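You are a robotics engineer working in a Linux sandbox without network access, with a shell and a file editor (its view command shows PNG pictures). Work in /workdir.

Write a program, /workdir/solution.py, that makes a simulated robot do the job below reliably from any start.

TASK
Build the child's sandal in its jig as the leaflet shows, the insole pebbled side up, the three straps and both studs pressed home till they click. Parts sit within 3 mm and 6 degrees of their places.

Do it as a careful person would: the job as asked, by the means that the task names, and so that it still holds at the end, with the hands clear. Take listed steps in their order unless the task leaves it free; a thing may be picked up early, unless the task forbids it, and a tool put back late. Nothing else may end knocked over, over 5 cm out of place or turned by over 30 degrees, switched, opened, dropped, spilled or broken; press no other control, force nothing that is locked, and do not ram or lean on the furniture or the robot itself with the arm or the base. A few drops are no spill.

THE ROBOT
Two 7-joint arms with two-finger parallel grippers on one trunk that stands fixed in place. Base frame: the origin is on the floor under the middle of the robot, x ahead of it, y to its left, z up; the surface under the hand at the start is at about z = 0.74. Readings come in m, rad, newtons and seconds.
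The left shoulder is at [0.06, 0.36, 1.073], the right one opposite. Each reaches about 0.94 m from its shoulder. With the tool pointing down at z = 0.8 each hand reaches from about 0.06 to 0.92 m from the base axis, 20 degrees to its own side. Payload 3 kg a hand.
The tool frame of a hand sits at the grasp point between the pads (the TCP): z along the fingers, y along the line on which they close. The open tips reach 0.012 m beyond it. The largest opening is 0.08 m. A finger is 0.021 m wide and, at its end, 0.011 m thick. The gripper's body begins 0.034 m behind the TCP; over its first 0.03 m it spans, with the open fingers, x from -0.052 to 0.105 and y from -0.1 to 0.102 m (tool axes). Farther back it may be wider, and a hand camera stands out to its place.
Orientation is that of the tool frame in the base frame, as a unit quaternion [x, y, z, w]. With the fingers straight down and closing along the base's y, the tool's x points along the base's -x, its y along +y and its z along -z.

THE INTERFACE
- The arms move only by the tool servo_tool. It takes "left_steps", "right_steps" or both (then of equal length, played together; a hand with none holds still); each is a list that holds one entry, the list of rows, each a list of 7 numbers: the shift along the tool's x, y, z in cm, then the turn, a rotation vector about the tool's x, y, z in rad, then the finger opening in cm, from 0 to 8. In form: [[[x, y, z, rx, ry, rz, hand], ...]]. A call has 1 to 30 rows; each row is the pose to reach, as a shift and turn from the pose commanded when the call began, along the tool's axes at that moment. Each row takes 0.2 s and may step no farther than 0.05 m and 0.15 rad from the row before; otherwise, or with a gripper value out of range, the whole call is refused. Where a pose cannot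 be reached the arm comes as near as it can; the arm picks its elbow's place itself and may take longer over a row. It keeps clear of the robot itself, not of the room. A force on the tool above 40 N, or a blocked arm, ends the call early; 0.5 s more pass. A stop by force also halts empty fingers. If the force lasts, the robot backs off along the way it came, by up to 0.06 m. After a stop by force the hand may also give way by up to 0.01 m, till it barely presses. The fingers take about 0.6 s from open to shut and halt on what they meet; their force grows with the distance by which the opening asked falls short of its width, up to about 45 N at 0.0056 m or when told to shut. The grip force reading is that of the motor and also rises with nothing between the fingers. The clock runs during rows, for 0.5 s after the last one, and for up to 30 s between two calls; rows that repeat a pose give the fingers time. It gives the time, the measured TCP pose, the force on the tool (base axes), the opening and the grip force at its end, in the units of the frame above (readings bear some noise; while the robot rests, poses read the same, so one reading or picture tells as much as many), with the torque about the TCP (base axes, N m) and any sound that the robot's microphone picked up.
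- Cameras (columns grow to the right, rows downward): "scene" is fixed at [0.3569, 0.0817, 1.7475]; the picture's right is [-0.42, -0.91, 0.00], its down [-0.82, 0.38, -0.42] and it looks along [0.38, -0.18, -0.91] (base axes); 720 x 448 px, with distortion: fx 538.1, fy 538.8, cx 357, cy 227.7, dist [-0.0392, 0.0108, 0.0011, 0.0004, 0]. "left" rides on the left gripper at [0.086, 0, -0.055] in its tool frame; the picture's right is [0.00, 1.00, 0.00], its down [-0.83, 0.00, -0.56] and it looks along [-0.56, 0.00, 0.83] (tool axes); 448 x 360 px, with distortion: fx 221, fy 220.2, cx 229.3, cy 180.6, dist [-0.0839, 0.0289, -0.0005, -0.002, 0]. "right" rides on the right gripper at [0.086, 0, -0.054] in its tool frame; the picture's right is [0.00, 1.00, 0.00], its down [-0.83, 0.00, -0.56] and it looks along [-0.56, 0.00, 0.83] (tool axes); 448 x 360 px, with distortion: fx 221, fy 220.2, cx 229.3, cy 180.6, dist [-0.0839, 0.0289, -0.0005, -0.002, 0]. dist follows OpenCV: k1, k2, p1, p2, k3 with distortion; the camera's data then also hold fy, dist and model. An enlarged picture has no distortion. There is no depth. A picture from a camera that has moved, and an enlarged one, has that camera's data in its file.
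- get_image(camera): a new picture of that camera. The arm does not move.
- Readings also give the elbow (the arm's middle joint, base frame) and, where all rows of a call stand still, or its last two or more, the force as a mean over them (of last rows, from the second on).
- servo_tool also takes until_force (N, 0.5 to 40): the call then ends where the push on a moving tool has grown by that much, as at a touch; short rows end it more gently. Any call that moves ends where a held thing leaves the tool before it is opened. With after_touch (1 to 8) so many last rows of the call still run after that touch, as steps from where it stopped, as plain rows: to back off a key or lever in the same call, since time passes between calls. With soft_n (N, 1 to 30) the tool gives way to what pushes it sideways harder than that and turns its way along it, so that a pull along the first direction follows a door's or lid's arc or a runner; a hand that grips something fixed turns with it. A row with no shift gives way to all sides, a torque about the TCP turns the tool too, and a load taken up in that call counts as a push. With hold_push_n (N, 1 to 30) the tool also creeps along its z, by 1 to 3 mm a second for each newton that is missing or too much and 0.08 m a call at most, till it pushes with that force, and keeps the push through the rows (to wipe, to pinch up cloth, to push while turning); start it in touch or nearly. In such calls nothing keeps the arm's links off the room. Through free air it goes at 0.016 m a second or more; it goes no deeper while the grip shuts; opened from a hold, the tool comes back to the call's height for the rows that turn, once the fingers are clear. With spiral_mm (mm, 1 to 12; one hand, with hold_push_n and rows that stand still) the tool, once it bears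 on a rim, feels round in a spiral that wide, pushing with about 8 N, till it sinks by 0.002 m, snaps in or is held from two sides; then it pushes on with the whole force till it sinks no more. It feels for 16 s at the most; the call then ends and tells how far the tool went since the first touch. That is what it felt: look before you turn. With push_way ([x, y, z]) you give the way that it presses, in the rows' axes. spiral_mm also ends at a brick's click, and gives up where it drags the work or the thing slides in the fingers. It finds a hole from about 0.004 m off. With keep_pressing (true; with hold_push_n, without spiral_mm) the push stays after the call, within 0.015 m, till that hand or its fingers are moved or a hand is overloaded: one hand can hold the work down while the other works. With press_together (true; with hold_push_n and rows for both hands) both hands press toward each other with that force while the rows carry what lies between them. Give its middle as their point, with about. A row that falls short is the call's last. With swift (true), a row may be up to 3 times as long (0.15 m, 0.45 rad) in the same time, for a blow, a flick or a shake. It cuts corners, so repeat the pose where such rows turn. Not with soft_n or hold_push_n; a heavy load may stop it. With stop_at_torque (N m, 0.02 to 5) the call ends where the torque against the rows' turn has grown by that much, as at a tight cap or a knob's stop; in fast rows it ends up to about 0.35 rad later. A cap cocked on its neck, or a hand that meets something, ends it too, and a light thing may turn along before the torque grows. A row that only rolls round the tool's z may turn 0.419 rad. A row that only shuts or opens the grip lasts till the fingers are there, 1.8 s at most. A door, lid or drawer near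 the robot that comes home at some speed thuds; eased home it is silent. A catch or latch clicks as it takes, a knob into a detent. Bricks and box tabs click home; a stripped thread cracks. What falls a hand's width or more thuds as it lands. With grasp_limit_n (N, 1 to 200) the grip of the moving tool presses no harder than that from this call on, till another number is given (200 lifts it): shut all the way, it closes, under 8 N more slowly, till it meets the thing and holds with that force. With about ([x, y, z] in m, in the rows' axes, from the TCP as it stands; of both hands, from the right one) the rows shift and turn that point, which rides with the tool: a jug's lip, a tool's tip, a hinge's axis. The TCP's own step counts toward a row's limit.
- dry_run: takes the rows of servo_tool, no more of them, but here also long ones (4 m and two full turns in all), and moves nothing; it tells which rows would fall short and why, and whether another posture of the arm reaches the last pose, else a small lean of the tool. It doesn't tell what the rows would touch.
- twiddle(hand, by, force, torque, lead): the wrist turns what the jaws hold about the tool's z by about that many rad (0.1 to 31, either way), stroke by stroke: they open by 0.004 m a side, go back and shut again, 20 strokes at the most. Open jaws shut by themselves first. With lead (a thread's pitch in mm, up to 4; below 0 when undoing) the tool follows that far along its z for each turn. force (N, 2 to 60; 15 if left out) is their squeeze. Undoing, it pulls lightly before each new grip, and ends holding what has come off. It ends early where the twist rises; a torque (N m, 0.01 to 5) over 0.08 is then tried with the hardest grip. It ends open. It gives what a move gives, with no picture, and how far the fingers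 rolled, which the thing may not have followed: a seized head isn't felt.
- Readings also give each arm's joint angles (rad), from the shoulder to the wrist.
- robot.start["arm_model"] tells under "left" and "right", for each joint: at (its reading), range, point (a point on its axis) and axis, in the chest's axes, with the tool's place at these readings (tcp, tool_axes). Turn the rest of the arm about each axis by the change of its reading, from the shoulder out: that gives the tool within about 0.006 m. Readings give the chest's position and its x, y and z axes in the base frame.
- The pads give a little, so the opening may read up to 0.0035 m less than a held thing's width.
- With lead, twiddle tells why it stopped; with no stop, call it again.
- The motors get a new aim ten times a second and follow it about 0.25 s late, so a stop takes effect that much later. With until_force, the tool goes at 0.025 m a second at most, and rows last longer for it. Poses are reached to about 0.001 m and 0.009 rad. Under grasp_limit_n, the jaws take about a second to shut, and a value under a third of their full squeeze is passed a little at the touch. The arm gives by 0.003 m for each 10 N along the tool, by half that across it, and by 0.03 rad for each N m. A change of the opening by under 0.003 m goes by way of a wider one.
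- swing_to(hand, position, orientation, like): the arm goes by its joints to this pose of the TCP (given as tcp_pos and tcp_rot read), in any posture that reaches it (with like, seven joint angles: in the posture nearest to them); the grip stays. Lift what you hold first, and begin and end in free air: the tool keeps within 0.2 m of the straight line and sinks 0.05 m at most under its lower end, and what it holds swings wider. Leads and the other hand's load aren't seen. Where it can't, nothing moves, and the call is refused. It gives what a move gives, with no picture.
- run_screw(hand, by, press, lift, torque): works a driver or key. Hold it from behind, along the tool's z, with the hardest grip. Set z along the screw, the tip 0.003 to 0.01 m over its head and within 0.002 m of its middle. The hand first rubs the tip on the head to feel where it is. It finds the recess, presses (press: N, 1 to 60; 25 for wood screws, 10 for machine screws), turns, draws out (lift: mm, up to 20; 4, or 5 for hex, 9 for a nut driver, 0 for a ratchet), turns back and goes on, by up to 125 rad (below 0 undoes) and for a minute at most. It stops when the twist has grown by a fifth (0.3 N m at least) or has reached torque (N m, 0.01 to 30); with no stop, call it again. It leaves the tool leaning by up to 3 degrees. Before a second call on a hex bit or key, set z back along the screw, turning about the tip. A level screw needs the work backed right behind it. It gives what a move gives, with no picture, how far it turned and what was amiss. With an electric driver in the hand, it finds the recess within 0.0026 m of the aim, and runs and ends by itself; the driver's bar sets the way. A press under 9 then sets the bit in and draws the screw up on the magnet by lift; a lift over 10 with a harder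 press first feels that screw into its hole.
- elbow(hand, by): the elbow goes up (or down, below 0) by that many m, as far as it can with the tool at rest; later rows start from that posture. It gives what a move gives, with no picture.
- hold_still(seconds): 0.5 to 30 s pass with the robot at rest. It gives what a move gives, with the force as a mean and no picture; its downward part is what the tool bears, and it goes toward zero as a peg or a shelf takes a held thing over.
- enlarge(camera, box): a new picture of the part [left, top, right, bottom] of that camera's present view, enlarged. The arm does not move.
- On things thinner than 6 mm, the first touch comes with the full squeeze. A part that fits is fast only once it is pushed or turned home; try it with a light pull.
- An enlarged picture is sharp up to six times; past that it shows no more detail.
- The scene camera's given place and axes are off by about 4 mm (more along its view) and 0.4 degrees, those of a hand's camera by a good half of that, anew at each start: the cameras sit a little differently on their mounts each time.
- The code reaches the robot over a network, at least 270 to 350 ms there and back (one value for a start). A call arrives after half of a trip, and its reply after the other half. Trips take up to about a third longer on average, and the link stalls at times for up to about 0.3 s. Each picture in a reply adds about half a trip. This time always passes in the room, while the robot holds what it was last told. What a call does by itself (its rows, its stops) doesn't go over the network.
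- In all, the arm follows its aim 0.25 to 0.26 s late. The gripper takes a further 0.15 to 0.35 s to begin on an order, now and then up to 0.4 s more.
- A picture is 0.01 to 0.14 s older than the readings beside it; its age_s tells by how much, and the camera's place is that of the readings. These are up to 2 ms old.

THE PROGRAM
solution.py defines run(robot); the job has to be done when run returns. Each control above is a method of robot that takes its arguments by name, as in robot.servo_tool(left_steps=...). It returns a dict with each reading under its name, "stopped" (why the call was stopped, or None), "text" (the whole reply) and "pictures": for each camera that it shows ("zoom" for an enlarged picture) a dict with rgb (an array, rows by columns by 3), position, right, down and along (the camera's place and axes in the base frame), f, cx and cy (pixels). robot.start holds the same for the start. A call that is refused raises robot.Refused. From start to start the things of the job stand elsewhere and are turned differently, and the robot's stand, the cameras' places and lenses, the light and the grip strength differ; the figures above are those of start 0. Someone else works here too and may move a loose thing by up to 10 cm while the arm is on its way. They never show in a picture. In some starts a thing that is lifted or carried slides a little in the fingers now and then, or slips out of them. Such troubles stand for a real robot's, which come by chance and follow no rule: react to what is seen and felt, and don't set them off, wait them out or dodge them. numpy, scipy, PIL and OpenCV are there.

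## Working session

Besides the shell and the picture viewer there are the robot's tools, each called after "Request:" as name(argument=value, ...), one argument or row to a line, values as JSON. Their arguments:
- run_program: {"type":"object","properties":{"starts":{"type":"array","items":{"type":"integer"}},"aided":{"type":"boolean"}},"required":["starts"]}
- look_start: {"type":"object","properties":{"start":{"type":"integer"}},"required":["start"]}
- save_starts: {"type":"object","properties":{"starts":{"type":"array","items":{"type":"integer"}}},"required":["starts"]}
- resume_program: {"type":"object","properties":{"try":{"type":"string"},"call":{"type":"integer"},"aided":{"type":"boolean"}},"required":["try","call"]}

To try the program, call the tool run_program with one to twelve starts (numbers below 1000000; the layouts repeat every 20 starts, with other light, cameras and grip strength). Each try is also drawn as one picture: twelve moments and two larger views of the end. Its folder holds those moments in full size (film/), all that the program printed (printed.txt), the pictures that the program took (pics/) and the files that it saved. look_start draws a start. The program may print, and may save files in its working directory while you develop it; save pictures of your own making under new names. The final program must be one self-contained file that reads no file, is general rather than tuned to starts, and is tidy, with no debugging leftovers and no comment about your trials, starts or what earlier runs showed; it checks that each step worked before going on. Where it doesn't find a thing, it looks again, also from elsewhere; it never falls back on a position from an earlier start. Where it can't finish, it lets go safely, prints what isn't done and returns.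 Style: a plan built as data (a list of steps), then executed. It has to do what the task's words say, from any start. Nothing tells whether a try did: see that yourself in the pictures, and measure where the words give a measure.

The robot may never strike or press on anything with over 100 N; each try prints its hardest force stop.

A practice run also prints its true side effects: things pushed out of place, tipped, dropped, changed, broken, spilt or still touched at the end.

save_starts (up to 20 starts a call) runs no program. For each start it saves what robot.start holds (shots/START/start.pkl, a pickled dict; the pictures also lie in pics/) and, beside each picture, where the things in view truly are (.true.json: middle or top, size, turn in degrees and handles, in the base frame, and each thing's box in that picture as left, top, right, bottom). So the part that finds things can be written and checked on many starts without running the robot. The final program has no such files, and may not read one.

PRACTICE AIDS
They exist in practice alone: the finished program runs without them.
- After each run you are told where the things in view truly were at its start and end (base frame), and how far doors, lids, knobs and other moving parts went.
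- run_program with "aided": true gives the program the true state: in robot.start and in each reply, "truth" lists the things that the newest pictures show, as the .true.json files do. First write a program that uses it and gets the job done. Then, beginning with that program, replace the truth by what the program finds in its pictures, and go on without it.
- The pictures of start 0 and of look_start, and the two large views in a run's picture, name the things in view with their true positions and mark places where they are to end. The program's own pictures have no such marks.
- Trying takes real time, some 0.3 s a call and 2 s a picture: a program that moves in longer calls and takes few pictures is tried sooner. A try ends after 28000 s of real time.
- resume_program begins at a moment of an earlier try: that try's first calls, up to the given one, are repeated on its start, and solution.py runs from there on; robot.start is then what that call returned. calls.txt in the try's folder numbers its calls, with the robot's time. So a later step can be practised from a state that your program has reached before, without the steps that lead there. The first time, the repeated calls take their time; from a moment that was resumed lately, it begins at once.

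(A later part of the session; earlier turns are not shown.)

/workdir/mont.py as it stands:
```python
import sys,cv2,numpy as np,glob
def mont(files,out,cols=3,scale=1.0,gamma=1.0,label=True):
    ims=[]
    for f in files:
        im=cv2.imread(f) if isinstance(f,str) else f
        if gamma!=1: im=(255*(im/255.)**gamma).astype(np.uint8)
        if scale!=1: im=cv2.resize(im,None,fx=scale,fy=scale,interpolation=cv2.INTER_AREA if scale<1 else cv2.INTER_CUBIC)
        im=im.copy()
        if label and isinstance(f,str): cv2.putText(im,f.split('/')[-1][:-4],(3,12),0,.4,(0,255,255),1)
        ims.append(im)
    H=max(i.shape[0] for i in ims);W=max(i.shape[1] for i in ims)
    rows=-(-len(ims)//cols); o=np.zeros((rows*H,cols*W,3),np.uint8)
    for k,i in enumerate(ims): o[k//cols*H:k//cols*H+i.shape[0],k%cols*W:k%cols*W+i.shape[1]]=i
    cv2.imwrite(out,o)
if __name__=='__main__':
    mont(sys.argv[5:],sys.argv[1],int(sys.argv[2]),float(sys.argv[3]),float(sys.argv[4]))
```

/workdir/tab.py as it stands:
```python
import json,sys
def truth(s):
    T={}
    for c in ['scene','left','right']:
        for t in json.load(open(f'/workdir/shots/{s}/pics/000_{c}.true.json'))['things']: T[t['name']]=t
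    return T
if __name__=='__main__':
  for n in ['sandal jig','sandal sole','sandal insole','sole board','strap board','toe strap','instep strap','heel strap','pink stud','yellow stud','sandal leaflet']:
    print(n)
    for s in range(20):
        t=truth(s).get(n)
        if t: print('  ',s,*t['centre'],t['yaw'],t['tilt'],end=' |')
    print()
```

```bash
cd /workdir; ls; ls src dev runs; cat src/10_geometry.py src/20_shapes.py
```

```text
dev
mont.py
pics
runs
sheet.py
shots
solution.py
src
start0
tab.py
dev:
cal_r.py
col.py
col2.py
corr_l2.npy
corr_r2.npy
e1.py
e2.py
e3.py
e4.py
f3.py
f4.py
f4b.py
f5.py
fit.py
kin.py
lib0.py
load.py
r1.py
r2.py
r3.py
r4.py
shapes.py
sol.py
t1.py
vw.py
x3.pkl
x4.pkl
x4b.pkl

runs:
002_start0
003_start2
004_start2
005_start2
006_start2

src:
10_geometry.py
20_shapes.py
30_vision.py
"""Builds the child's sandal in its jig, following the leaflet.

The job is the list PLAN at the end of this file. Every part is found by fitting its shape to
pictures from the hand cameras, gripped in a way that suits both where it lies and where it goes,
measured again in the fingers, set in under a force guard and checked before the next step.

Lengths are millimetres, angles degrees unless marked, poses 4 x 4 matrices in the base frame.
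"""
import itertools
from dataclasses import dataclass, field

import cv2
import numpy as np
from scipy import fft, ndimage
from scipy.spatial.transform import Rotation

X, Y, Z = np.eye(3)
TABLE = 740.0
HANDS = ("left", "right")


class Trouble(Exception):
    """A step did not go as expected."""


# ---------------------------------------------------------------- poses

def unit(v):
    return v / (np.linalg.norm(v, axis=-1, keepdims=True) + 1e-12)


def pose(position=(0, 0, 0), rotation=np.eye(3)):
    out = np.eye(4)
    out[:3, :3], out[:3, 3] = rotation, position
    return out


def shift(x=0.0, y=0.0, z=0.0):
    return pose((x, y, z))


def turn(axis, degrees):
    return pose(rotation=Rotation.from_rotvec(np.multiply(axis, degrees), degrees=True).as_matrix())


def inv(T):
    return np.linalg.inv(T)


def apply(T, points):
    """Moves points by one pose, or by each of a stack of poses."""
    points = np.asarray(points, float)
    if T.ndim == 2:
        return points @ T[:3, :3].T + T[:3, 3]
    return points @ T[:, :3, :3].transpose(0, 2, 1) + T[:, None, :3, 3]


def rotvec(T):
    return Rotation.from_matrix(T[..., :3, :3]).as_rotvec()


def nudge(T, twist, about):
    """Shifts a pose by twist[:3] and turns it by twist[3:] (rad) about a point."""
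    R = Rotation.from_rotvec(twist[3:]).as_matrix()
    return pose(about + twist[:3] - R @ about, R) @ T


def angle(a, b):
    return np.degrees(np.arccos(np.clip(np.sum(unit(a) * unit(b), axis=-1), -1, 1)))


def aligned(a, b):
    """The shortest turn that takes direction a to direction b."""
    axis = np.cross(a, b)
    if np.linalg.norm(axis) < 1e-6:
        axis = np.cross(a, X if abs(a[0]) < 0.9 else Y)
    return turn(unit(axis), angle(a, b))


DOWN = turn(Y, 180)


# ---------------------------------------------------------------- shapes

class Mesh:
    """Solids lofted through loops of points. `solids` have the thing's colour, `trim` may not."""

    def __init__(self, solids, trim=()):
        points, faces, own = [], [], 0
        for number, (loops, endless) in enumerate([*solids, *trim]):
            loops = np.asarray(loops, float)
            corners = loops.reshape(-1, 3)
            tris = self._triangles(*loops.shape[:2], endless)
            if np.linalg.det(corners[tris] - corners.mean(0)).sum() < 0:
                tris = tris[:, ::-1]
            faces.append(tris + sum(map(len, points)))
            points.append(corners)
            own += len(tris) * (number < len(solids))
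        self.points, self.faces = np.vstack(points), np.vstack(faces)
        tris = self.points[self.faces]
        normals = np.cross(tris[:, 1] - tris[:, 0], tris[:, 2] - tris[:, 0])
        self.normals = unit(normals)

        sides = {}
        for number, face in enumerate(self.faces.tolist()):
            for a, b in zip(face, face[1:] + face[:1]):
                sides.setdefault((min(a, b), max(a, b)), []).append(number)
        edges = np.array([(*ends, both[0], both[-1]) for ends, both in sides.items()])
        bend = angle(self.normals[edges[:, 2]], self.normals[edges[:, 3]])
        self.edges, self.sharp = edges[bend > 0.5], bend[bend > 0.5] > 40
        self.own_edge = self.edges[:, 2] < own

        rng = np.random.default_rng(0)
        area = np.linalg.norm(normals[:own], axis=1)
        chosen = rng.choice(own, 2500, p=area / area.sum())
        self.cloud = np.einsum("nk,nkd->nd", rng.dirichlet(np.ones(3), 2500), tris[chosen])
        self.centre = (self.cloud.min(0) + self.cloud.max(0)) / 2
        self.radius = np.linalg.norm(self.cloud - self.centre, axis=1).max()
        self.extent = np.linalg.norm(self.points - self.centre, axis=1).max()

    @staticmethod
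    def _triangles(count, size, endless):
        ids = np.arange(count * size).reshape(count, size)
        quads = [(ids[i, j - 1], ids[i, j], ids[(i + 1) % count, j], ids[(i + 1) % count, j - 1])
                 for i in range(count if endless else count - 1) for j in range(size)]
        for cap in () if endless else (ids[0, ::-1], ids[-1]):
            quads += [(cap[j], cap[j + 1], cap[-j - 2], cap[-j - 1]) for j in range(size // 2 - 1)]
        return np.array([t for a, b, c, d in quads for t in ((a, b, c), (a, c, d))])

    def hides(self, eye, points, slack=0.5):
        """Which points this mesh hides from the eye; all in the mesh's own frame."""
        rays = points - eye
        hidden = np.zeros(len(points), bool)
        near = np.linalg.norm(np.cross(unit(rays), self.centre - eye), axis=1) < self.extent
        if near.any():
            tris = self.points[self.faces] - eye
            basis = np.linalg.inv(tris[np.linalg.det(tris) < -1e-3]).astype(np.float32)
            a, b, c = (rays[near].astype(np.float32) @ basis[:, :, k].T for k in range(3))
            beyond = 1 + slack / np.linalg.norm(rays[near], axis=1, keepdims=True)
            hidden[near] = ((a > 0) & (b > 0) & (c > 0) & (a + b + c > beyond)).any(1)
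        return hidden

    def contours(self, eye, spacing):
        """Points on the edges seen from the eye, their directions, and the outward
        direction at those on the outline of the coloured solids (zero at the others)."""
        start, end = self.points[self.edges[:, 0]], self.points[self.edges[:, 1]]
        normals = self.normals[self.edges[:, 2:]]
        facing = np.einsum("nkd,nd->nk", normals, eye - start) > 0
        outline = facing[:, 0] != facing[:, 1]
        length = np.linalg.norm(end - start, axis=1) * (outline | self.sharp & facing.any(1))
        total = np.cumsum(length)
        marks = np.arange(spacing / 2, total[-1], spacing)
        edge = np.searchsorted(total, marks)
        along = unit(end - start)[edge]
        points = end[edge] - along * (total[edge] - marks)[:, None]
        outward = normals[edge].sum(1) * (outline & self.own_edge)[edge, None]
        seen = ~self.hides(eye, points)
        return points[seen], along[seen], outward[seen]


def circle(radius, count=32):
    a = (np.arange(count) + 0.5) * 2 * np.pi / count
    return radius * np.c_[np.cos(a), np.sin(a)]


def oblong(length, width, corner=0.0):
    signs = np.array([(1, 1), (-1, 1), (-1, -1), (1, -1)])
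    centres = signs * (length / 2 - corner, width / 2 - corner)
    if not corner:
        return centres
    a = (np.arange(4)[:, None] + np.linspace(0, 1, 6)) * np.pi / 2
    return (centres[:, None] + corner * np.stack([np.cos(a), np.sin(a)], -1)).reshape(-1, 2)


def widened(polygon, by):
    along = unit(np.roll(polygon, -1, 0) - polygon)
    normal = np.c_[along[:, 1], -along[:, 0]]
    mitre = normal + np.roll(normal, 1, 0)
    return polygon + by * mitre / np.sum(mitre * normal, 1, keepdims=True)


def stack(levels, endless=False):
    return [np.c_[polygon, np.full(len(polygon), z)] for polygon, z in levels], endless


def prism(polygon, bottom, top):
    return stack([(polygon, bottom), (polygon, top)])


def lathe(profile, endless=False):
    return stack([(circle(r), z) for r, z in profile], endless)


LAST_X = (-102, -98, -91, -82, -72, -60, -46, -34, -22, -10, 2,
          14, 26, 38, 50, 61, 72, 82, 90, 96, 101)
LAST_LEFT = (10.0, 16.5, 22.4, 26.3, 28.0, 29.0, 29.6, 30.6, 31.6, 33.0, 34.5,
             36.2, 37.4, 37.3, 37.0, 34.2, 30.5, 25.2, 19.4, 13.0, 4.3)
LAST_RIGHT = (-9.8, -16.3, -22.2, -26.1, -27.7, -28.0, -26.7, -25.7, -24.3, -25.1, -26.5,
              -30.4, -34.8, -38.3, -38.8, -38.6, -37.4, -34.2, -30.5, -25.6, -18.8)
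LAST = np.vstack([(-104.4, 0.1), np.c_[LAST_X, LAST_RIGHT], (104.4, -7.5),
                  np.c_[LAST_X, LAST_LEFT][::-1]])
BED, RIM, INSERT, TAB, PLATE, BOARD = 16.0, 22.1, 8.0, 12.1, 11.4, 8.0
POCKETS = {"ring": (-69.2, 0.1), "shank": (-16.0, 4.0), "cushion": (46.2, -1.0)}
SOCKETS = {"heel strap": (-60.2, 0.6), "instep strap": (14.1, 1.8), "toe strap": (54.3, -0.8)}
HALF_SPAN = {"heel strap": 31.0, "instep strap": 37.6, "toe strap": 40.25}
POST_FOOT = {"instep strap": 49.3, "toe strap": 33.5}
BAND_WIDTH = {"instep strap": 24.0, "toe strap": 21.0}


def fence(corners, profile):
    """A wall along some corners of the sole's outline; the profile is (outward, height)."""
    return np.stack([np.c_[widened(LAST, out)[corners], np.full(len(corners), z)]
                     for out, z in profile], 1), False


def sole_mesh():
    rim = ((0, BED), (0, RIM), (-1.6, RIM), (-3, BED))
    solids = [prism(LAST, 0, BED), fence(range(-7, 8), rim), fence(range(11, 34), rim)]
    socket = ((21.6, 10.4, 0), (21.6, 10.4, RIM), (18.5, 7.3, RIM), (15.5, 4.3, RIM - 2.5),
              (15.5, 4.3, 0))
    for (name, (x, y)), side in itertools.product(SOCKETS.items(), (1, -1)):
        at = (x, y + side * HALF_SPAN[name])
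        solids.append(stack([(oblong(a, b) + at, z) for a, b, z in socket], endless=True))
    mouths = {"ring": circle(16.45), "shank": oblong(57.8, 17.7, 4.5),
              "cushion": oblong(31.8, 47.8, 9.5)}
    return Mesh(solids, [prism(mouths[n] + POCKETS[n], BED - 0.1, BED) for n in POCKETS])


def jig_mesh():
    guide = ((10.1, 0), (10.1, 10.4), (2.9, 10.4), (0.9, 6), (0.9, 0))
    return Mesh([prism(widened(LAST, 0.45), -0.1, 0)],
                [prism(oblong(250, 140), -PLATE, -0.1),
                 fence(range(-4, 5), guide), fence(range(17, 28), guide)])


def tabs(name):
    steps = ((13, 1.8, -TAB), (15, 3.8, 1 - TAB), (15, 3.8, 0))
    return [stack([(oblong(a, b) + (0, side * HALF_SPAN[name]), z) for a, b, z in steps])
            for side in (1, -1)]


def band(line, thickness):
    """The two faces of a band that follows a line in a plane."""
    along = unit(np.gradient(line, axis=0))
    out = np.c_[along[:, 1], -along[:, 0]] * thickness / 2
    return line + out, line - out


def arch_mesh(name, upright, rise, flatness):
    a, half, foot = np.linspace(0, np.pi, 21), HALF_SPAN[name], POST_FOOT[name]
    arc = np.c_[half * np.sign(np.cos(a)) * np.abs(np.cos(a)) ** flatness,
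                upright + rise * np.abs(np.sin(a)) ** flatness]
    outer, inner = band(np.vstack([(half, 0), arc, (-half, 0)]), 3.4)
    w = BAND_WIDTH[name] / 2
    loops = [[(w, *o), (-w, *o), (-w, *i), (w, *i)] for o, i in zip(outer, inner)]
    post = lathe([(2.9, foot), (2.9, foot + 6.2), (2.1, foot + 7)])
    return Mesh([(loops, False), *tabs(name), prism(circle(7.9, 16), foot - 3, foot)], [post])


def heel_mesh():
    a, half = np.linspace(0, np.pi, 19), HALF_SPAN["heel strap"]
    outer, inner = band(np.c_[-10.2 - 36.5 * np.sin(a), half * np.cos(a)], 3.8)
    loops = [[(*o, z), (*o, z - 16.1), (*i, z - 16.1), (*i, z)]
             for o, i, z in zip(outer, inner, 36.4 + 10.3 * np.sin(a))]
    legs = [prism(oblong(20.4, 3.8) + (0, y), 0, 36.4) for y in (half, -half)]
    return Mesh([(loops, False), *legs, *tabs("heel strap")])


def stud_mesh(r):
    return Mesh([lathe([(0.1, 7.5), (3.2, 7.5), (3.2, 1.2), (4.4, 0), (r, 0), (r, 8.6),
                        (0.85 * r, 10.4), (0.55 * r, 12.2), (0.1, 13)])])


def strap_board_mesh():
    holders = [prism(oblong(28, 20) + (x, 50 + side * HALF_SPAN[name]), 0, 14)
               for name, x in (("heel strap", -60), ("instep strap", 30), ("toe strap", 112))
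               for side in (1, -1)]
    pegs = [prism(circle(r, 8) + (118, y), 0, h) for y in (-36, -93) for r, h in ((7, 8), (3, 15))]
    stands = [prism(oblong(a, b) + at, 0, h) for a, b, at, h in (
        (5, 14, (-105, 50), 44), (24, 24, (-105, -90), 7.5), (11, 11, (-115, -30), 7.5),
        (48, 9, (-25, -90), 7.5), (22, 38, (52, -85), 7.5))]
    return Mesh([prism(oblong(300, 250), -BOARD, 0)], holders + pegs + stands)


def sole_board_mesh():
    rails = [prism(oblong(10, 220) + (x, 0), 0, 10) for x in (-57, 54)]
    return Mesh([prism(oblong(260, 250), -BOARD, 0)], rails)


def finger_mesh(opening):
    levels = ((9, 0, 14.3, 12), (9, 0, 14.3, -6), (9, 7, 15, -6.1), (11, 16, 25.5, -23),
              (11, 11, 25.5, -34))
    return Mesh([stack([(oblong(2 * w, b - a) + (0, side * (opening + a + b) / 2), z)
                        for w, a, b, z in levels]) for side in (1, -1)])


@dataclass
class Kind:
    """What a thing looks like. `turns` is its symmetry about its z: 1, 2, or 0 if round.
    `flips` says it is the same upside down; `flat` that it only ever lies flat."""
    mesh: Mesh
    colour: str
    turns: int = 1
    flips: bool = False
    flat: bool = False

    def twins(self, step=15):
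        """All the poses, in the thing's own frame, that look alike."""
        spins = [turn(Z, a) for a in range(0, 360, 360 // self.turns if self.turns else step)]
        flip = shift(z=INSERT) @ turn(X, 180)
        return np.array(spins + [s @ flip for s in spins if self.flips])


KINDS = {
    "jig": Kind(jig_mesh(), "yellow", flat=True),
    "strap board": Kind(strap_board_mesh(), "wood", flat=True),
    "sole board": Kind(sole_board_mesh(), "wood", turns=2, flat=True),
    "sole": Kind(sole_mesh(), "black"),
    "insole": Kind(Mesh([prism(widened(LAST, -4), 0, 7.2)]), "blue"),
    "cushion": Kind(Mesh([prism(oblong(30, 46, 8.8), 0, INSERT)]), "green", turns=2, flips=True),
    "shank": Kind(Mesh([prism(oblong(56, 16, 4), 0, INSERT)]), "grey", turns=2, flips=True),
    "ring": Kind(Mesh([lathe([(15.55, 0), (15.55, INSERT), (10.2, INSERT), (9.25, INSERT - 1),
                              (9.25, 0)], endless=True)]), "orange", turns=0, flips=True),
    "core": Kind(Mesh([prism(circle(8.5), 0, INSERT)]), "purple", turns=0, flips=True),
    "toe strap": Kind(arch_mesh("toe strap", 14.1, 16.3, 1.09), "grey", turns=2),
    "instep strap": Kind(arch_mesh("instep strap", 12.0, 34.0, 1.0), "teal", turns=2),
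    "heel strap": Kind(heel_mesh(), "red"),
    "pink stud": Kind(stud_mesh(9.5), "pink", turns=0),
    "yellow stud": Kind(stud_mesh(11.0), "yellow", turns=0),
}
```

```bash
cd /workdir; cat src/30_vision.py; cat dev/load.py; cat dev/t1.py; cat dev/lib0.py
```

```text
# ---------------------------------------------------------------- pictures

# Colours as segments in (log red/green, log blue/green), balanced on the grey of the fingers.
COLOURS = {
    "grey": ((-0.03, 0.0), (0.03, -0.08)), "mat": ((-0.12, -0.09), (-0.26, -0.17)),
    "wood": ((0.12, -0.19), (0.34, -0.52)), "yellow": ((0.06, -0.55), (0.2, -1.6)),
    "blue": ((-0.17, 0.16), (-0.5, 0.42)), "purple": ((0.16, 0.3), (0.5, 0.75)),
    "green": ((-0.32, -0.36), (-0.7, -0.8)), "orange": ((0.4, -0.48), (0.85, -0.95)),
    "teal": ((-0.28, 0.03), (-1.2, 0.1)), "pink": ((0.22, 0.1), (0.65, 0.2)),
    "red": ((0.6, -0.1), (1.3, -0.3)), "beige": ((0.04, -0.2), (0.08, -0.3)),
    "dusk": ((0.08, -0.04), (0.16, -0.08)),
}


def camera_pose(picture):
    axes = np.array([picture["right"], picture["down"], picture["along"]]).T
    return pose(1000 * np.array(picture["position"]), Rotation.from_matrix(axes).as_matrix())


class Camera:
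    """A hand camera: its lens, its stated mount, the measured error of that, and its white."""

    def __init__(self, picture, tool, opening):
        self.f, self.middle = picture["f"], np.array([picture["cx"], picture["cy"]])
        self.size = np.array(picture["rgb"].shape[1::-1])
        self.mounts, self.error = [], np.eye(4)
        view = View(self, picture, tool, opening)
        spots = [(10, side * (opening / 2 + 18 + d), -15 - 1.5 * d)
                 for side in (1, -1) for d in np.linspace(-2, 2, 9)]
        self.white = np.median(sample(view.rgb, view.project(apply(tool, spots))), 0) + 8.0

    @property
    def stated_mount(self):
        mean = np.mean(self.mounts, 0)
        return pose(mean[:3, 3], Rotation.from_matrix(mean[:3, :3]).as_matrix())


def sample(image, pixels):
    pixels = np.asarray(pixels, np.float32)
    flat = pixels.reshape(-1, pixels.shape[-2], 2)
    values = cv2.remap(image, flat[..., 0], flat[..., 1], cv2.INTER_LINEAR,
                       borderMode=cv2.BORDER_REPLICATE)
    return values.reshape(pixels.shape[:-1] + image.shape[2:])


class View:
    """One picture without distortion, and where it was taken from."""

    def __init__(self, camera, picture, tool, opening):
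        self.camera, self.stated, self.tool = camera, camera_pose(picture), tool
        self.f, self.middle = picture["f"], np.array([picture["cx"], picture["cy"]])
        self.rgb, self.fingers, self.masks = picture["rgb"], finger_mesh(opening), {}
        self.size = np.array(self.rgb.shape[1::-1])
        if picture.get("dist") is not None:
            lens, ideal = (np.array([[self.f, 0, self.middle[0]], [0, fy, self.middle[1]], Z])
                           for fy in (picture["fy"], self.f))
            self.rgb = cv2.undistort(self.rgb, lens, np.array(picture["dist"], float), None, ideal)
        self.lab = cv2.cvtColor(self.rgb.astype(np.float32) / 255, cv2.COLOR_RGB2Lab)
        camera.mounts.append(inv(tool) @ self.stated)

    @property
    def pose(self):
        return self.stated @ self.camera.error

    @property
    def eye(self):
        return self.pose[:3, 3]

    def project(self, points):
        local = apply(inv(self.pose), points)
        return local[..., :2] / np.maximum(local[..., 2:], 1) * self.f + self.middle

    def inside(self, pixels, margin=0.0):
        return ((pixels >= margin) & (pixels <= self.size - 1 - margin)).all(-1)

    def mask(self, colour):
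        """Where the picture has this colour; for "open", where the fingers leave it free."""
        if not self.masks:
            logs = np.log((cv2.GaussianBlur(self.rgb, (3, 3), 0.6) + 8.0) / self.camera.white)
            hue = (logs[..., ::2] - logs[..., 1:2]).astype(np.float32)
            gaps = []
            for a, b in np.array(list(COLOURS.values()), np.float32):
                t = np.clip((hue - a) @ (b - a) / np.sum((b - a) ** 2), 0, 1)
                gaps.append(np.sum((hue - a - t[..., None] * (b - a)) ** 2, -1))
            nearest, light = np.argmin(gaps, 0), logs.mean(-1)
            found = {name: nearest == k for k, name in enumerate(COLOURS)}
            found["black"] = (found["grey"] | found["dusk"]) & (light < -0.25)
            found["paper"] = (found["grey"] | found["beige"]) & (light > 0.3)
            found["grey"] = found["grey"] & (light > -0.9)
            free = np.ones(self.rgb.shape[:2], np.uint8)
            corners = self.project(apply(self.tool, self.fingers.points))
            for face in np.round(corners).astype(np.int32)[self.fingers.faces]:
                cv2.fillConvexPoly(free, face, 0)
            found["open"] = cv2.erode(free, np.ones((5, 5), np.uint8)) > 0
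            self.masks = found
        return self.masks[colour].astype(np.float32)

    def unhidden(self, points, others):
        """Which points are in the picture and not behind the fingers or the (mesh, pose) others."""
        seen = self.inside(self.project(points), 3)
        for mesh, at in [(self.fingers, self.tool), *others]:
            back = inv(at)
            seen[seen] = ~mesh.hides(apply(back, self.eye), apply(back, points[seen]), 1.2)
        return seen


# ---------------------------------------------------------------- fitting shapes to pictures

@dataclass
class Edges:
    """Points of a shape's edges, each with the line in one picture that it should lie on."""
    view: View
    points: np.ndarray
    targets: np.ndarray
    normals: np.ndarray
    found: np.ndarray
    outline: np.ndarray

    def misfit(self, at):
        """Distances from the lines, and their slopes for moves of the point and the camera."""
        view, world = self.view, apply(at, self.points)
        local = apply(inv(view.pose), world)
        error = np.sum((view.project(world) - self.targets) * self.normals, 1)
        slope = np.c_[self.normals, -np.sum(self.normals * local[:, :2], 1) / local[:, 2]]
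        return (error * local[:, 2] / view.f, world, slope @ view.pose[:3, :3].T,
                -np.c_[slope, np.cross(local, slope)])


def pixel_size(view, point):
    return apply(inv(view.pose), point)[2] / view.f


def match_edges(view, kind, at, reach, others):
    """Looks across each visible edge of the shape, as far as reach, for an edge in the picture."""
    mesh = kind.mesh
    pixel = pixel_size(view, apply(at, mesh.centre))
    points, along, outward = mesh.contours(apply(inv(at), view.eye), max(mesh.radius / 45, pixel))
    keep = outward.any(1) | (reach <= 2 and pixel < 1) | kind.flat
    keep[keep] = view.unhidden(apply(at, points[keep]), others)
    if pixel <= 0 or keep.sum() < 8:
        return None
    points, along, outward = points[keep], along[keep], outward[keep]
    pixels, ahead, out = (view.project(apply(at, points + 0.1 * d)) for d in (0, along, outward))
    tangent = unit(ahead - pixels)
    normal = np.c_[tangent[:, 1], -tangent[:, 0]]
    normal *= np.where(np.sum((out - pixels) * normal, 1) < 0, -1, 1)[:, None]

    span = np.clip(reach / pixel, 1.5, 60)
    steps = np.arange(-span - 4, span + 4.1, 0.5)
    line = pixels[:, None] + normal[:, None] * steps[:, None]
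    side = tangent[:, None] * min(1.5, 0.5 / pixel)
    profile = sum(sample(view.lab, line + k * side) for k in (-1, 0, 1)) / 3
    slope = 2 * np.linalg.norm(ndimage.gaussian_filter1d(profile, 1.4, 1, order=1), axis=2)
    leaves = -8 * ndimage.gaussian_filter1d(sample(view.mask(kind.colour), line), 3, 1, order=1)
    peak = (slope > np.roll(slope, 1, 1)) & (slope >= np.roll(slope, -1, 1))
    peak &= (np.abs(steps) <= span) & view.inside(line, 2) & (slope > 1.3)
    score = peak * np.minimum(slope, 8) * np.exp(-(steps / span) ** 2)
    score = score * (0.2 + np.clip(leaves, 0, 1) * outward.any(1)[:, None])
    best, rows = np.maximum(score.argmax(1), 1), np.arange(len(score))
    a, b, c = (slope[rows, best + k] for k in (-1, 0, 1))
    offset = steps[best] + np.clip(0.25 * (a - c) / np.minimum(a - 2 * b + c, -1e-6), -0.5, 0.5)
    return Edges(view, points, pixels + normal * offset[:, None], normal, score.max(1) > 0,
                 outward.any(1))


@dataclass
class Fit:
    """A pose, and how well each picture bears it out (0 to 1, None where it is not seen)."""
    pose: np.ndarray
    grades: list

    @property
    def grade(self):
        grades = [g for g in self.grades if g is not None]
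        return (np.mean(grades) + min(grades)) / 2 if grades else 0.0


LOOSE, LYING_FLAT = (20, 20, 20, 30, 30, 30), (20, 20, 5, 0.05, 0.05, 20)
COARSE, FINE = (8, 5, 3, 2, 1.2, 0.8, 0.6), (3, 2, 1.2, 0.8, 0.6)
MOUNT_DOUBT = np.array([2.5, 2.5, 2.5, 0.004, 0.004, 0.004])


def refine(kind, start, views, others=(), doubt=LOOSE, reaches=COARSE, camera=None):
    """Fits a pose to the edges in the views. `doubt` is how far off the start may be along and
    about the base axes. With a camera, the error of its mount is fitted as well."""
    at, centre = start, kind.mesh.centre
    stiffness = np.r_[doubt[:3], np.radians(doubt[3:]), MOUNT_DOUBT] ** -2.0
    for reach in reaches:
        matches = [match_edges(view, kind, at, reach, others) for view in views]
        for _ in range(3):
            about = apply(at, centre)
            strayed = np.r_[about - apply(start, centre), rotvec(at @ inv(start)), np.zeros(6)]
            if camera:
                strayed[6:] = np.r_[camera.error[:3, 3], rotvec(camera.error)]
            normal, pull = np.diag(stiffness), stiffness * strayed
            for edges in filter(None, matches):
                error, world, slope, lens = edges.misfit(at)
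                pixel = pixel_size(edges.view, about)
                jacobian = np.c_[slope, np.cross(world - about, slope),
                                 lens * (edges.view.camera is camera)]
                weight = edges.found / (1 + (error / max(reach / 3, pixel / 2)) ** 2)
                weight *= 40 / max(len(error), 80) / (0.1 ** 2 + (pixel / 3) ** 2)
                normal += jacobian.T @ (jacobian * weight[:, None])
                pull += jacobian.T @ (weight * error)
            step = -np.linalg.solve(normal, pull)
            at = nudge(at, step[:6], about)
            if camera:
                camera.error = camera.error @ nudge(np.eye(4), step[6:], np.zeros(3))
    return Fit(at, [agreement(view, kind, at, others) for view in views])


def agreement(view, kind, at, others=()):
    """The share of the outline that lies on edges, times the share of the surface in colour."""
    edges = match_edges(view, kind, at, 1.5, others)
    cloud = kind.mesh.cloud[:500]
    cloud = apply(at, cloud[~kind.mesh.hides(apply(inv(at), view.eye), cloud)])
    cloud = cloud[view.unhidden(cloud, others)]
    if edges is None or edges.outline.sum() < 12 or len(cloud) < 10:
        return None
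    tolerance = 0.35 + 0.6 * pixel_size(view, apply(at, kind.mesh.centre))
    on_edge = edges.found * np.exp(-(edges.misfit(at)[0] / tolerance) ** 2)
    coloured = sample(view.mask(kind.colour), view.project(cloud)).mean()
    return float(np.average(on_edge, weights=edges.outline + 0.3) * min(1, coloured / 0.7))


def attitudes(kind, tumbled):
    """Orientations to try: standing or lying as usual, or tumbled any way."""
    ups = [Z]
    if tumbled and not kind.flat:
        for tilt in range(15, 91 if kind.flips else 181, 15):
            count = max(1, round(18 * np.sin(np.radians(tilt))))
            ups += [apply(turn(Z, 360 * k / count) @ turn(X, tilt), Z) for k in range(count)]
    step = 15 if len(ups) > 1 else 5
    spins = [turn(Z, a) for a in range(0, 360 // kind.turns if kind.turns else 1, step)]
    return (np.array(spins)[:, None] @ np.array([aligned(up, Z) for up in ups])).reshape(-1, 4, 4)


def silhouette_search(kind, views, near, tumbled, count):
    """The poses near a point whose silhouettes best fill the thing's colour in all the views."""
    mesh, size = kind.mesh, 56
    cell = mesh.radius / 12
    turned = attitudes(kind, tumbled)
    clouds = apply(turned, mesh.cloud[:1200] - mesh.centre).astype(np.float32)
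    grid = np.stack(np.meshgrid(np.arange(size), np.arange(size)), -1) - size / 2
    scores = []
    for view in views:
        distance, frame = np.linalg.norm(near - view.eye), aligned(Z, near - view.eye)[:3, :3]
        pixels = view.project(near + cell * grid @ frame[:, :2].T)
        blur = max(0.3, 0.4 * cell / abs(pixel_size(view, near)))
        mask = sample(cv2.GaussianBlur(view.mask(kind.colour), (0, 0), blur), pixels)
        known = sample(view.mask("open"), pixels) * view.inside(pixels)
        local = clouds @ frame.astype(np.float32)
        cells = np.rint(local[..., :2] / (cell * (1 + local[..., 2:] / distance))).astype(int)
        stamps = np.zeros((len(turned), size, size), np.uint8)
        stamps[np.arange(len(turned))[:, None], cells[..., 1] + size // 2,
               cells[..., 0] + size // 2] = 1
        rings = cv2.dilate(stamps.reshape(-1, size), np.ones((5, 5), np.uint8))
        rings = rings.reshape(stamps.shape) - stamps
        kernels = sum(sign * k / k.sum((1, 2), np.float32, keepdims=True)
                      for sign, k in ((np.float32(1), stamps), (np.float32(-1), rings)))
        spectrum = fft.rfft2(fft.ifftshift(mask * known + 0.3 * (1 - known)).astype(np.float32))
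        scores.append((fft.irfft2(np.conj(fft.rfft2(kernels)) * spectrum), frame, distance))

    across = cell * np.arange(-13, 14)
    hopeful = np.argsort(-sum(s.max((1, 2)) for s, _, _ in scores))[:150]
    ranked = []
    for k in hopeful:
        heights = TABLE + np.array([0, 8, 16, 24]) - clouds[k, :, 2].min() - near[2]
        moves = np.stack(np.meshgrid(across, across, heights), -1).reshape(-1, 3)
        total = 0
        for score, frame, distance in scores:
            local = moves @ frame
            total += sample(score[k], local[:, :2] / (cell * (1 + local[:, 2:] / distance))
                            + size / 2)
        best = np.argmax(total)
        ranked.append((total[best] / len(views),
                       pose(near + moves[best]) @ turned[k] @ pose(-mesh.centre)))
    distinct = []
    for score, at in sorted(ranked, key=lambda item: -item[0]):
        if len(distinct) < count and all(mismatch(kind, at, b)[1] > 25 for _, b in distinct):
            distinct.append((score, at))
    return distinct


def mismatch(kind, a, b):
    """How far apart two poses of a thing are, in position and in angle, allowing for symmetry."""
    twins = b @ kind.twins(step=360)
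    if kind.turns:
        turned = np.degrees(np.linalg.norm(rotvec(inv(a) @ twins), axis=1)).min()
    else:
        turned = angle(a[:3, 2], twins[:, :3, 2]).min()
    return np.linalg.norm(apply(a, kind.mesh.centre) - apply(b, kind.mesh.centre)), turned


def recognise(kind, views, near, others=(), tumbled=False):
    """The best fit of a thing lying near a point, without a guess at how it is turned."""
    doubt = LYING_FLAT if kind.flat else LOOSE
    starts = [at for _, at in silhouette_search(kind, views, near, tumbled, 6 if tumbled else 2)]
    fits = [refine(kind, at, views, others, doubt) for at in starts]
    return max(fits, key=lambda fit: fit.grade + 0.04 * fit.pose[2, 2])


def likely_spots(kind, views, count=4):
    """Places on the bench where the views show a patch of a thing's colour and size."""
    cell, mesh = 3.0, kind.mesh
    height = TABLE + 8 + (mesh.centre[2] - mesh.cloud[:, 2].min())
    grid = np.stack(np.meshgrid(np.arange(300, 1100, cell), np.arange(-700, 700, cell), [height],
                                indexing="ij"), -1)[:, :, 0]
    votes, voters = 0.0, 0.0
    for view in views:
        pixels = view.project(grid)
        known = sample(view.mask("open"), pixels) * view.inside(pixels)
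        votes, voters = votes + known * sample(view.mask(kind.colour), pixels), voters + known
    share, width = votes / (voters + 0.5), mesh.radius / cell
    patch = ndimage.gaussian_filter(share, 0.45 * width) - ndimage.gaussian_filter(share, width)
    peaks = np.argwhere((patch == ndimage.maximum_filter(patch, int(1.5 * width))) & (patch > 0.01))
    return [grid[i, j] for i, j in sorted(peaks, key=lambda p: -patch[p[0], p[1]])[:count]]
import glob,sys,pickle,time,types
sys.path.insert(0,'/workdir')
from mont import mont
from tab import truth
src=''.join(open(f).read() for f in sorted(glob.glob('/workdir/src/*.py')))
open('/workdir/dev/sol.py','w').write(src)
from sol import *
NAMES={'jig':'sandal jig','sole':'sandal sole','insole':'sandal insole','cushion':'ball cushion','ring':'heel ring','core':'heel core'}
def toolof(s,h): return pose(1000*np.array(s[h+'_tcp_pos']),Rotation.from_quat(s[h+'_tcp_rot']).as_matrix())
def startviews(s):
    d=pickle.load(open(f'/workdir/shots/{s}/start.pkl','rb'));cams={};vs=[]
    for h in HANDS:
        cams[h]=Camera(d['pictures'][h],toolof(d,h),80);vs.append(View(cams[h],d['pictures'][h],toolof(d,h),80))
    return d,cams,vs
def draw(v,items,sc=1,gamma=.8):
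    im=cv2.resize((255*(v.rgb[:,:,::-1]/255.)**gamma).astype(np.uint8),None,fx=sc,fy=sc,interpolation=cv2.INTER_CUBIC)
    for mesh,at in items:
        p=mesh.contours(apply(inv(at),v.eye),max(.3,3*abs(pixel_size(v,apply(at,mesh.centre)))/sc))[0]
        for u in (v.project(apply(at,p))+.5)*sc-.5:
            if np.abs(u).max()<5000: cv2.circle(im,tuple(np.round(u*8).astype(int).tolist()),5,(0,255,0),-1,cv2.LINE_AA,3)
    return im
def desc(name,at):
    m=KINDS[name].mesh;return f'{np.round(apply(at,m.centre),1)} yaw {np.degrees(np.arctan2(at[1,0],at[0,0])):.1f} tilt {angle(at[:3,2],Z):.1f}'
from load import *
d,cams,_=startviews(2)
def V(f,h):
    P=pickle.load(open(f,'rb'));return View(cams[h],P,toolof(P['state'],h),P['state'][h+'_opening']*1000)
d4='../runs/004_start2/'
cams['right'].error=nudge(np.eye(4),np.array([-.1,2.2,4.2,-.0028,-.0025,-.0028]),np.zeros(3))
T=truth(2);ims=[]
for name,h,fs in [('jig','left',['jigL1_0','jigL2_0']),('sole','left',['sole3_0','sole4_0']),('insole','left',['ins2_0','ins3_0']),('ring','right',['board3_5','board4_5']),('core','right',['board3_6','board4_6']),('shank','right',['board3_7','board4_7']),('cushion','right',['board3_8','board4_8']),('toe strap','right',['board3_9','board4_9']),('instep strap','right',['board3_10','board4_10']),('heel strap','right',['board3_11','board4_11']),('pink stud','right',['board3_3','board4_3']),('strap board','right',['board3_0','board4_0'])]:
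    vs=[V(d4+f+'.pkl',h) for f in fs];c=np.array(T[NAMES.get(name,name)]['centre'])*1000
    for tb in(False,True):
        t=time.time();f=recognise(KINDS[name],vs,c+[6,-5,0],tumbled=tb);print(name,tb,c,desc(name,f.pose),f.grades and np.round(np.array(f.grades,float),2),round(time.time()-t,1))
    ims.append(draw(vs[0],[(KINDS[name].mesh,f.pose)]))
mont(ims,'../pics/m.png',4,.7)
import numpy as np, cv2, pickle
from scipy.spatial.transform import Rotation as Rot
def rv(v): return Rot.from_rotvec(v).as_matrix()
def rz(a): return rv([0,0,a])
DOWN=np.diag([-1.,1,-1])
def down(yaw,pitch=0.): return rz(np.radians(yaw))@DOWN@rv([0,np.radians(pitch),0])
CAMP=np.array([.086,0,-.055]); CAMA=np.array([-.5612,0,.8277])
class Bot:
    def __init__(s,robot):
        s.r=robot; s.last=robot.start; s.n=0; s.truth={}; s.note(robot.start); s.open={h:robot.start[h+'_opening']*100 for h in('left','right')}
    def note(s,r):
        if 'left_tcp_pos' in r or 'right_tcp_pos' in r: s.last={**s.last,**r}
        for t in r.get('truth',[]) or []:
            if isinstance(t,dict): s.truth[t['name']]=t
        return r
    def pose(s,h): return np.array(s.last[h+'_tcp_pos']),Rot.from_quat(s.last[h+'_tcp_rot']).as_matrix()
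    def move(s,h,p,R=None,op=None,step=.04,astep=.14,hold=1,**kw):
        for _ in range(4):
            p0,R0=s.pose(h)
            if R is None: R=R0
            if op is not None: s.open[h]=op
            d=R0.T@(np.array(p)-p0); w=Rot.from_matrix(R0.T@R).as_rotvec()
            n=int(max(1,np.ceil(np.linalg.norm(d)/step),np.ceil(np.linalg.norm(w)/astep)))
            m=min(n,30-hold)
            rows=[[*(d*100*k/n),*(w*k/n),min(8,s.open[h])] for k in range(1,m+1)]
            rows+= [rows[-1]]*hold
            r=s.note(s.r.servo_tool(**{h+'_steps':[[list(map(float,x)) for x in rows]]},**kw))
            if m==n or r['stopped']: break
        return r
    def look(s,h,target,dist,yaw,pitch=0.):
        R=down(yaw,pitch); p=np.array(target)-R@(CAMP+CAMA*dist)
        return s.move(h,p,R)
    def save(s,name,pic):
        cv2.imwrite(name+'.png',pic['rgb'][:,:,::-1]); pickle.dump({**pic,'state':{k:v for k,v in s.last.items() if k not in('pictures','text')}},open(name+'.pkl','wb'))
    def zoom(s,name,h,target,rad):
        p,R=s.pose(h); c=R.T@(np.array(target)-p)-CAMP
        z=c@CAMA; x=c[1]; y=c@np.array([-.8277,0,-.5612])
        u=229.3+221*x/z; v=180.6+221*y/z; r=221*rad/z
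        r=max(r,30)
        box=[int(max(0,u-r*1.244)),int(max(0,v-r)),int(min(448,u+r*1.244)),int(min(360,v+r))]
        o=s.note(s.r.enlarge(camera=h,box=box)); s.save(name,o['pictures']['zoom']); return o
def rodr(ax,a):
    K=np.cross(np.eye(3),ax); return np.eye(3)+np.sin(a)[...,None,None]*K+(1-np.cos(a))[...,None,None]*(K@K)
class Kin:
    def __init__(s,start,h):
        m=start['arm_model'][h]; s.at=np.array(m['at']); s.lim=np.array(m['range']); c=np.array(start['chest position'])
        s.pt=np.array(m['point'])+c; s.ax=np.array(m['axis']); s.ax/=np.linalg.norm(s.ax,axis=1)[:,None]
        s.tcp=np.array(m['tcp'])+c; s.R=np.array(m['tool_axes']).T
    def fk(s,q):
        n=len(q);R=np.tile(np.eye(3),(n,1,1));t=np.zeros((n,3));A=[];P=[]
        for i in range(7):
            A.append(R@s.ax[i]);P.append(R@s.pt[i]+t)
            R=R@rodr(s.ax[i],q[:,i]-s.at[i]); t=P[-1]-R@s.pt[i]
        p=R@s.tcp+t;A=np.stack(A,2);P=np.stack(P,2)
        return p,R@s.R,np.concatenate([np.cross(A,p[:,:,None]-P,axis=1),A],1)
    def ik(s,p,R,q=None):
        p=np.atleast_2d(p);R=R.reshape(-1,3,3);n=len(p)
        q=np.tile(s.at if q is None else q,(n,1))
        for it in range(60):
            a,b,J=s.fk(q);e=np.hstack([p-a,.3*Rot.from_matrix(R@b.transpose(0,2,1)).as_rotvec()]);J[:,3:]*=.3
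            dq=(J.transpose(0,2,1)@np.linalg.solve(J@J.transpose(0,2,1)+2e-4*np.eye(6),e[...,None]))[...,0]
            dq/=np.maximum(1,np.abs(dq).max(1)/.25)[:,None]
            q=np.clip(q+dq,s.lim[:,0]+.1,s.lim[:,1]-.1)
        return q,np.linalg.norm(e,axis=1)
def view(b,h,name,target,dist,yaw,pitch,zooms):
    R=down(yaw,pitch); p=np.array(target)-R@(CAMP+CAMA*dist)
    q,e=Kin(b.r.start,h).ik(p,R)
    if e[0]>.001 or p[2]<.83: print('skip',name,e,p); return
    try: b.note(b.r.swing_to(hand=h,position=p.tolist(),orientation=Rot.from_matrix(R).as_quat().tolist(),like=q[0].tolist()))
    except b.r.Refused as x: print('refused',name,x); return
    b.note(b.r.hold_still(seconds=.5))
    for k,(t,r) in enumerate(zooms): b.zoom(f'{name}_{k}',h,t,r)
```

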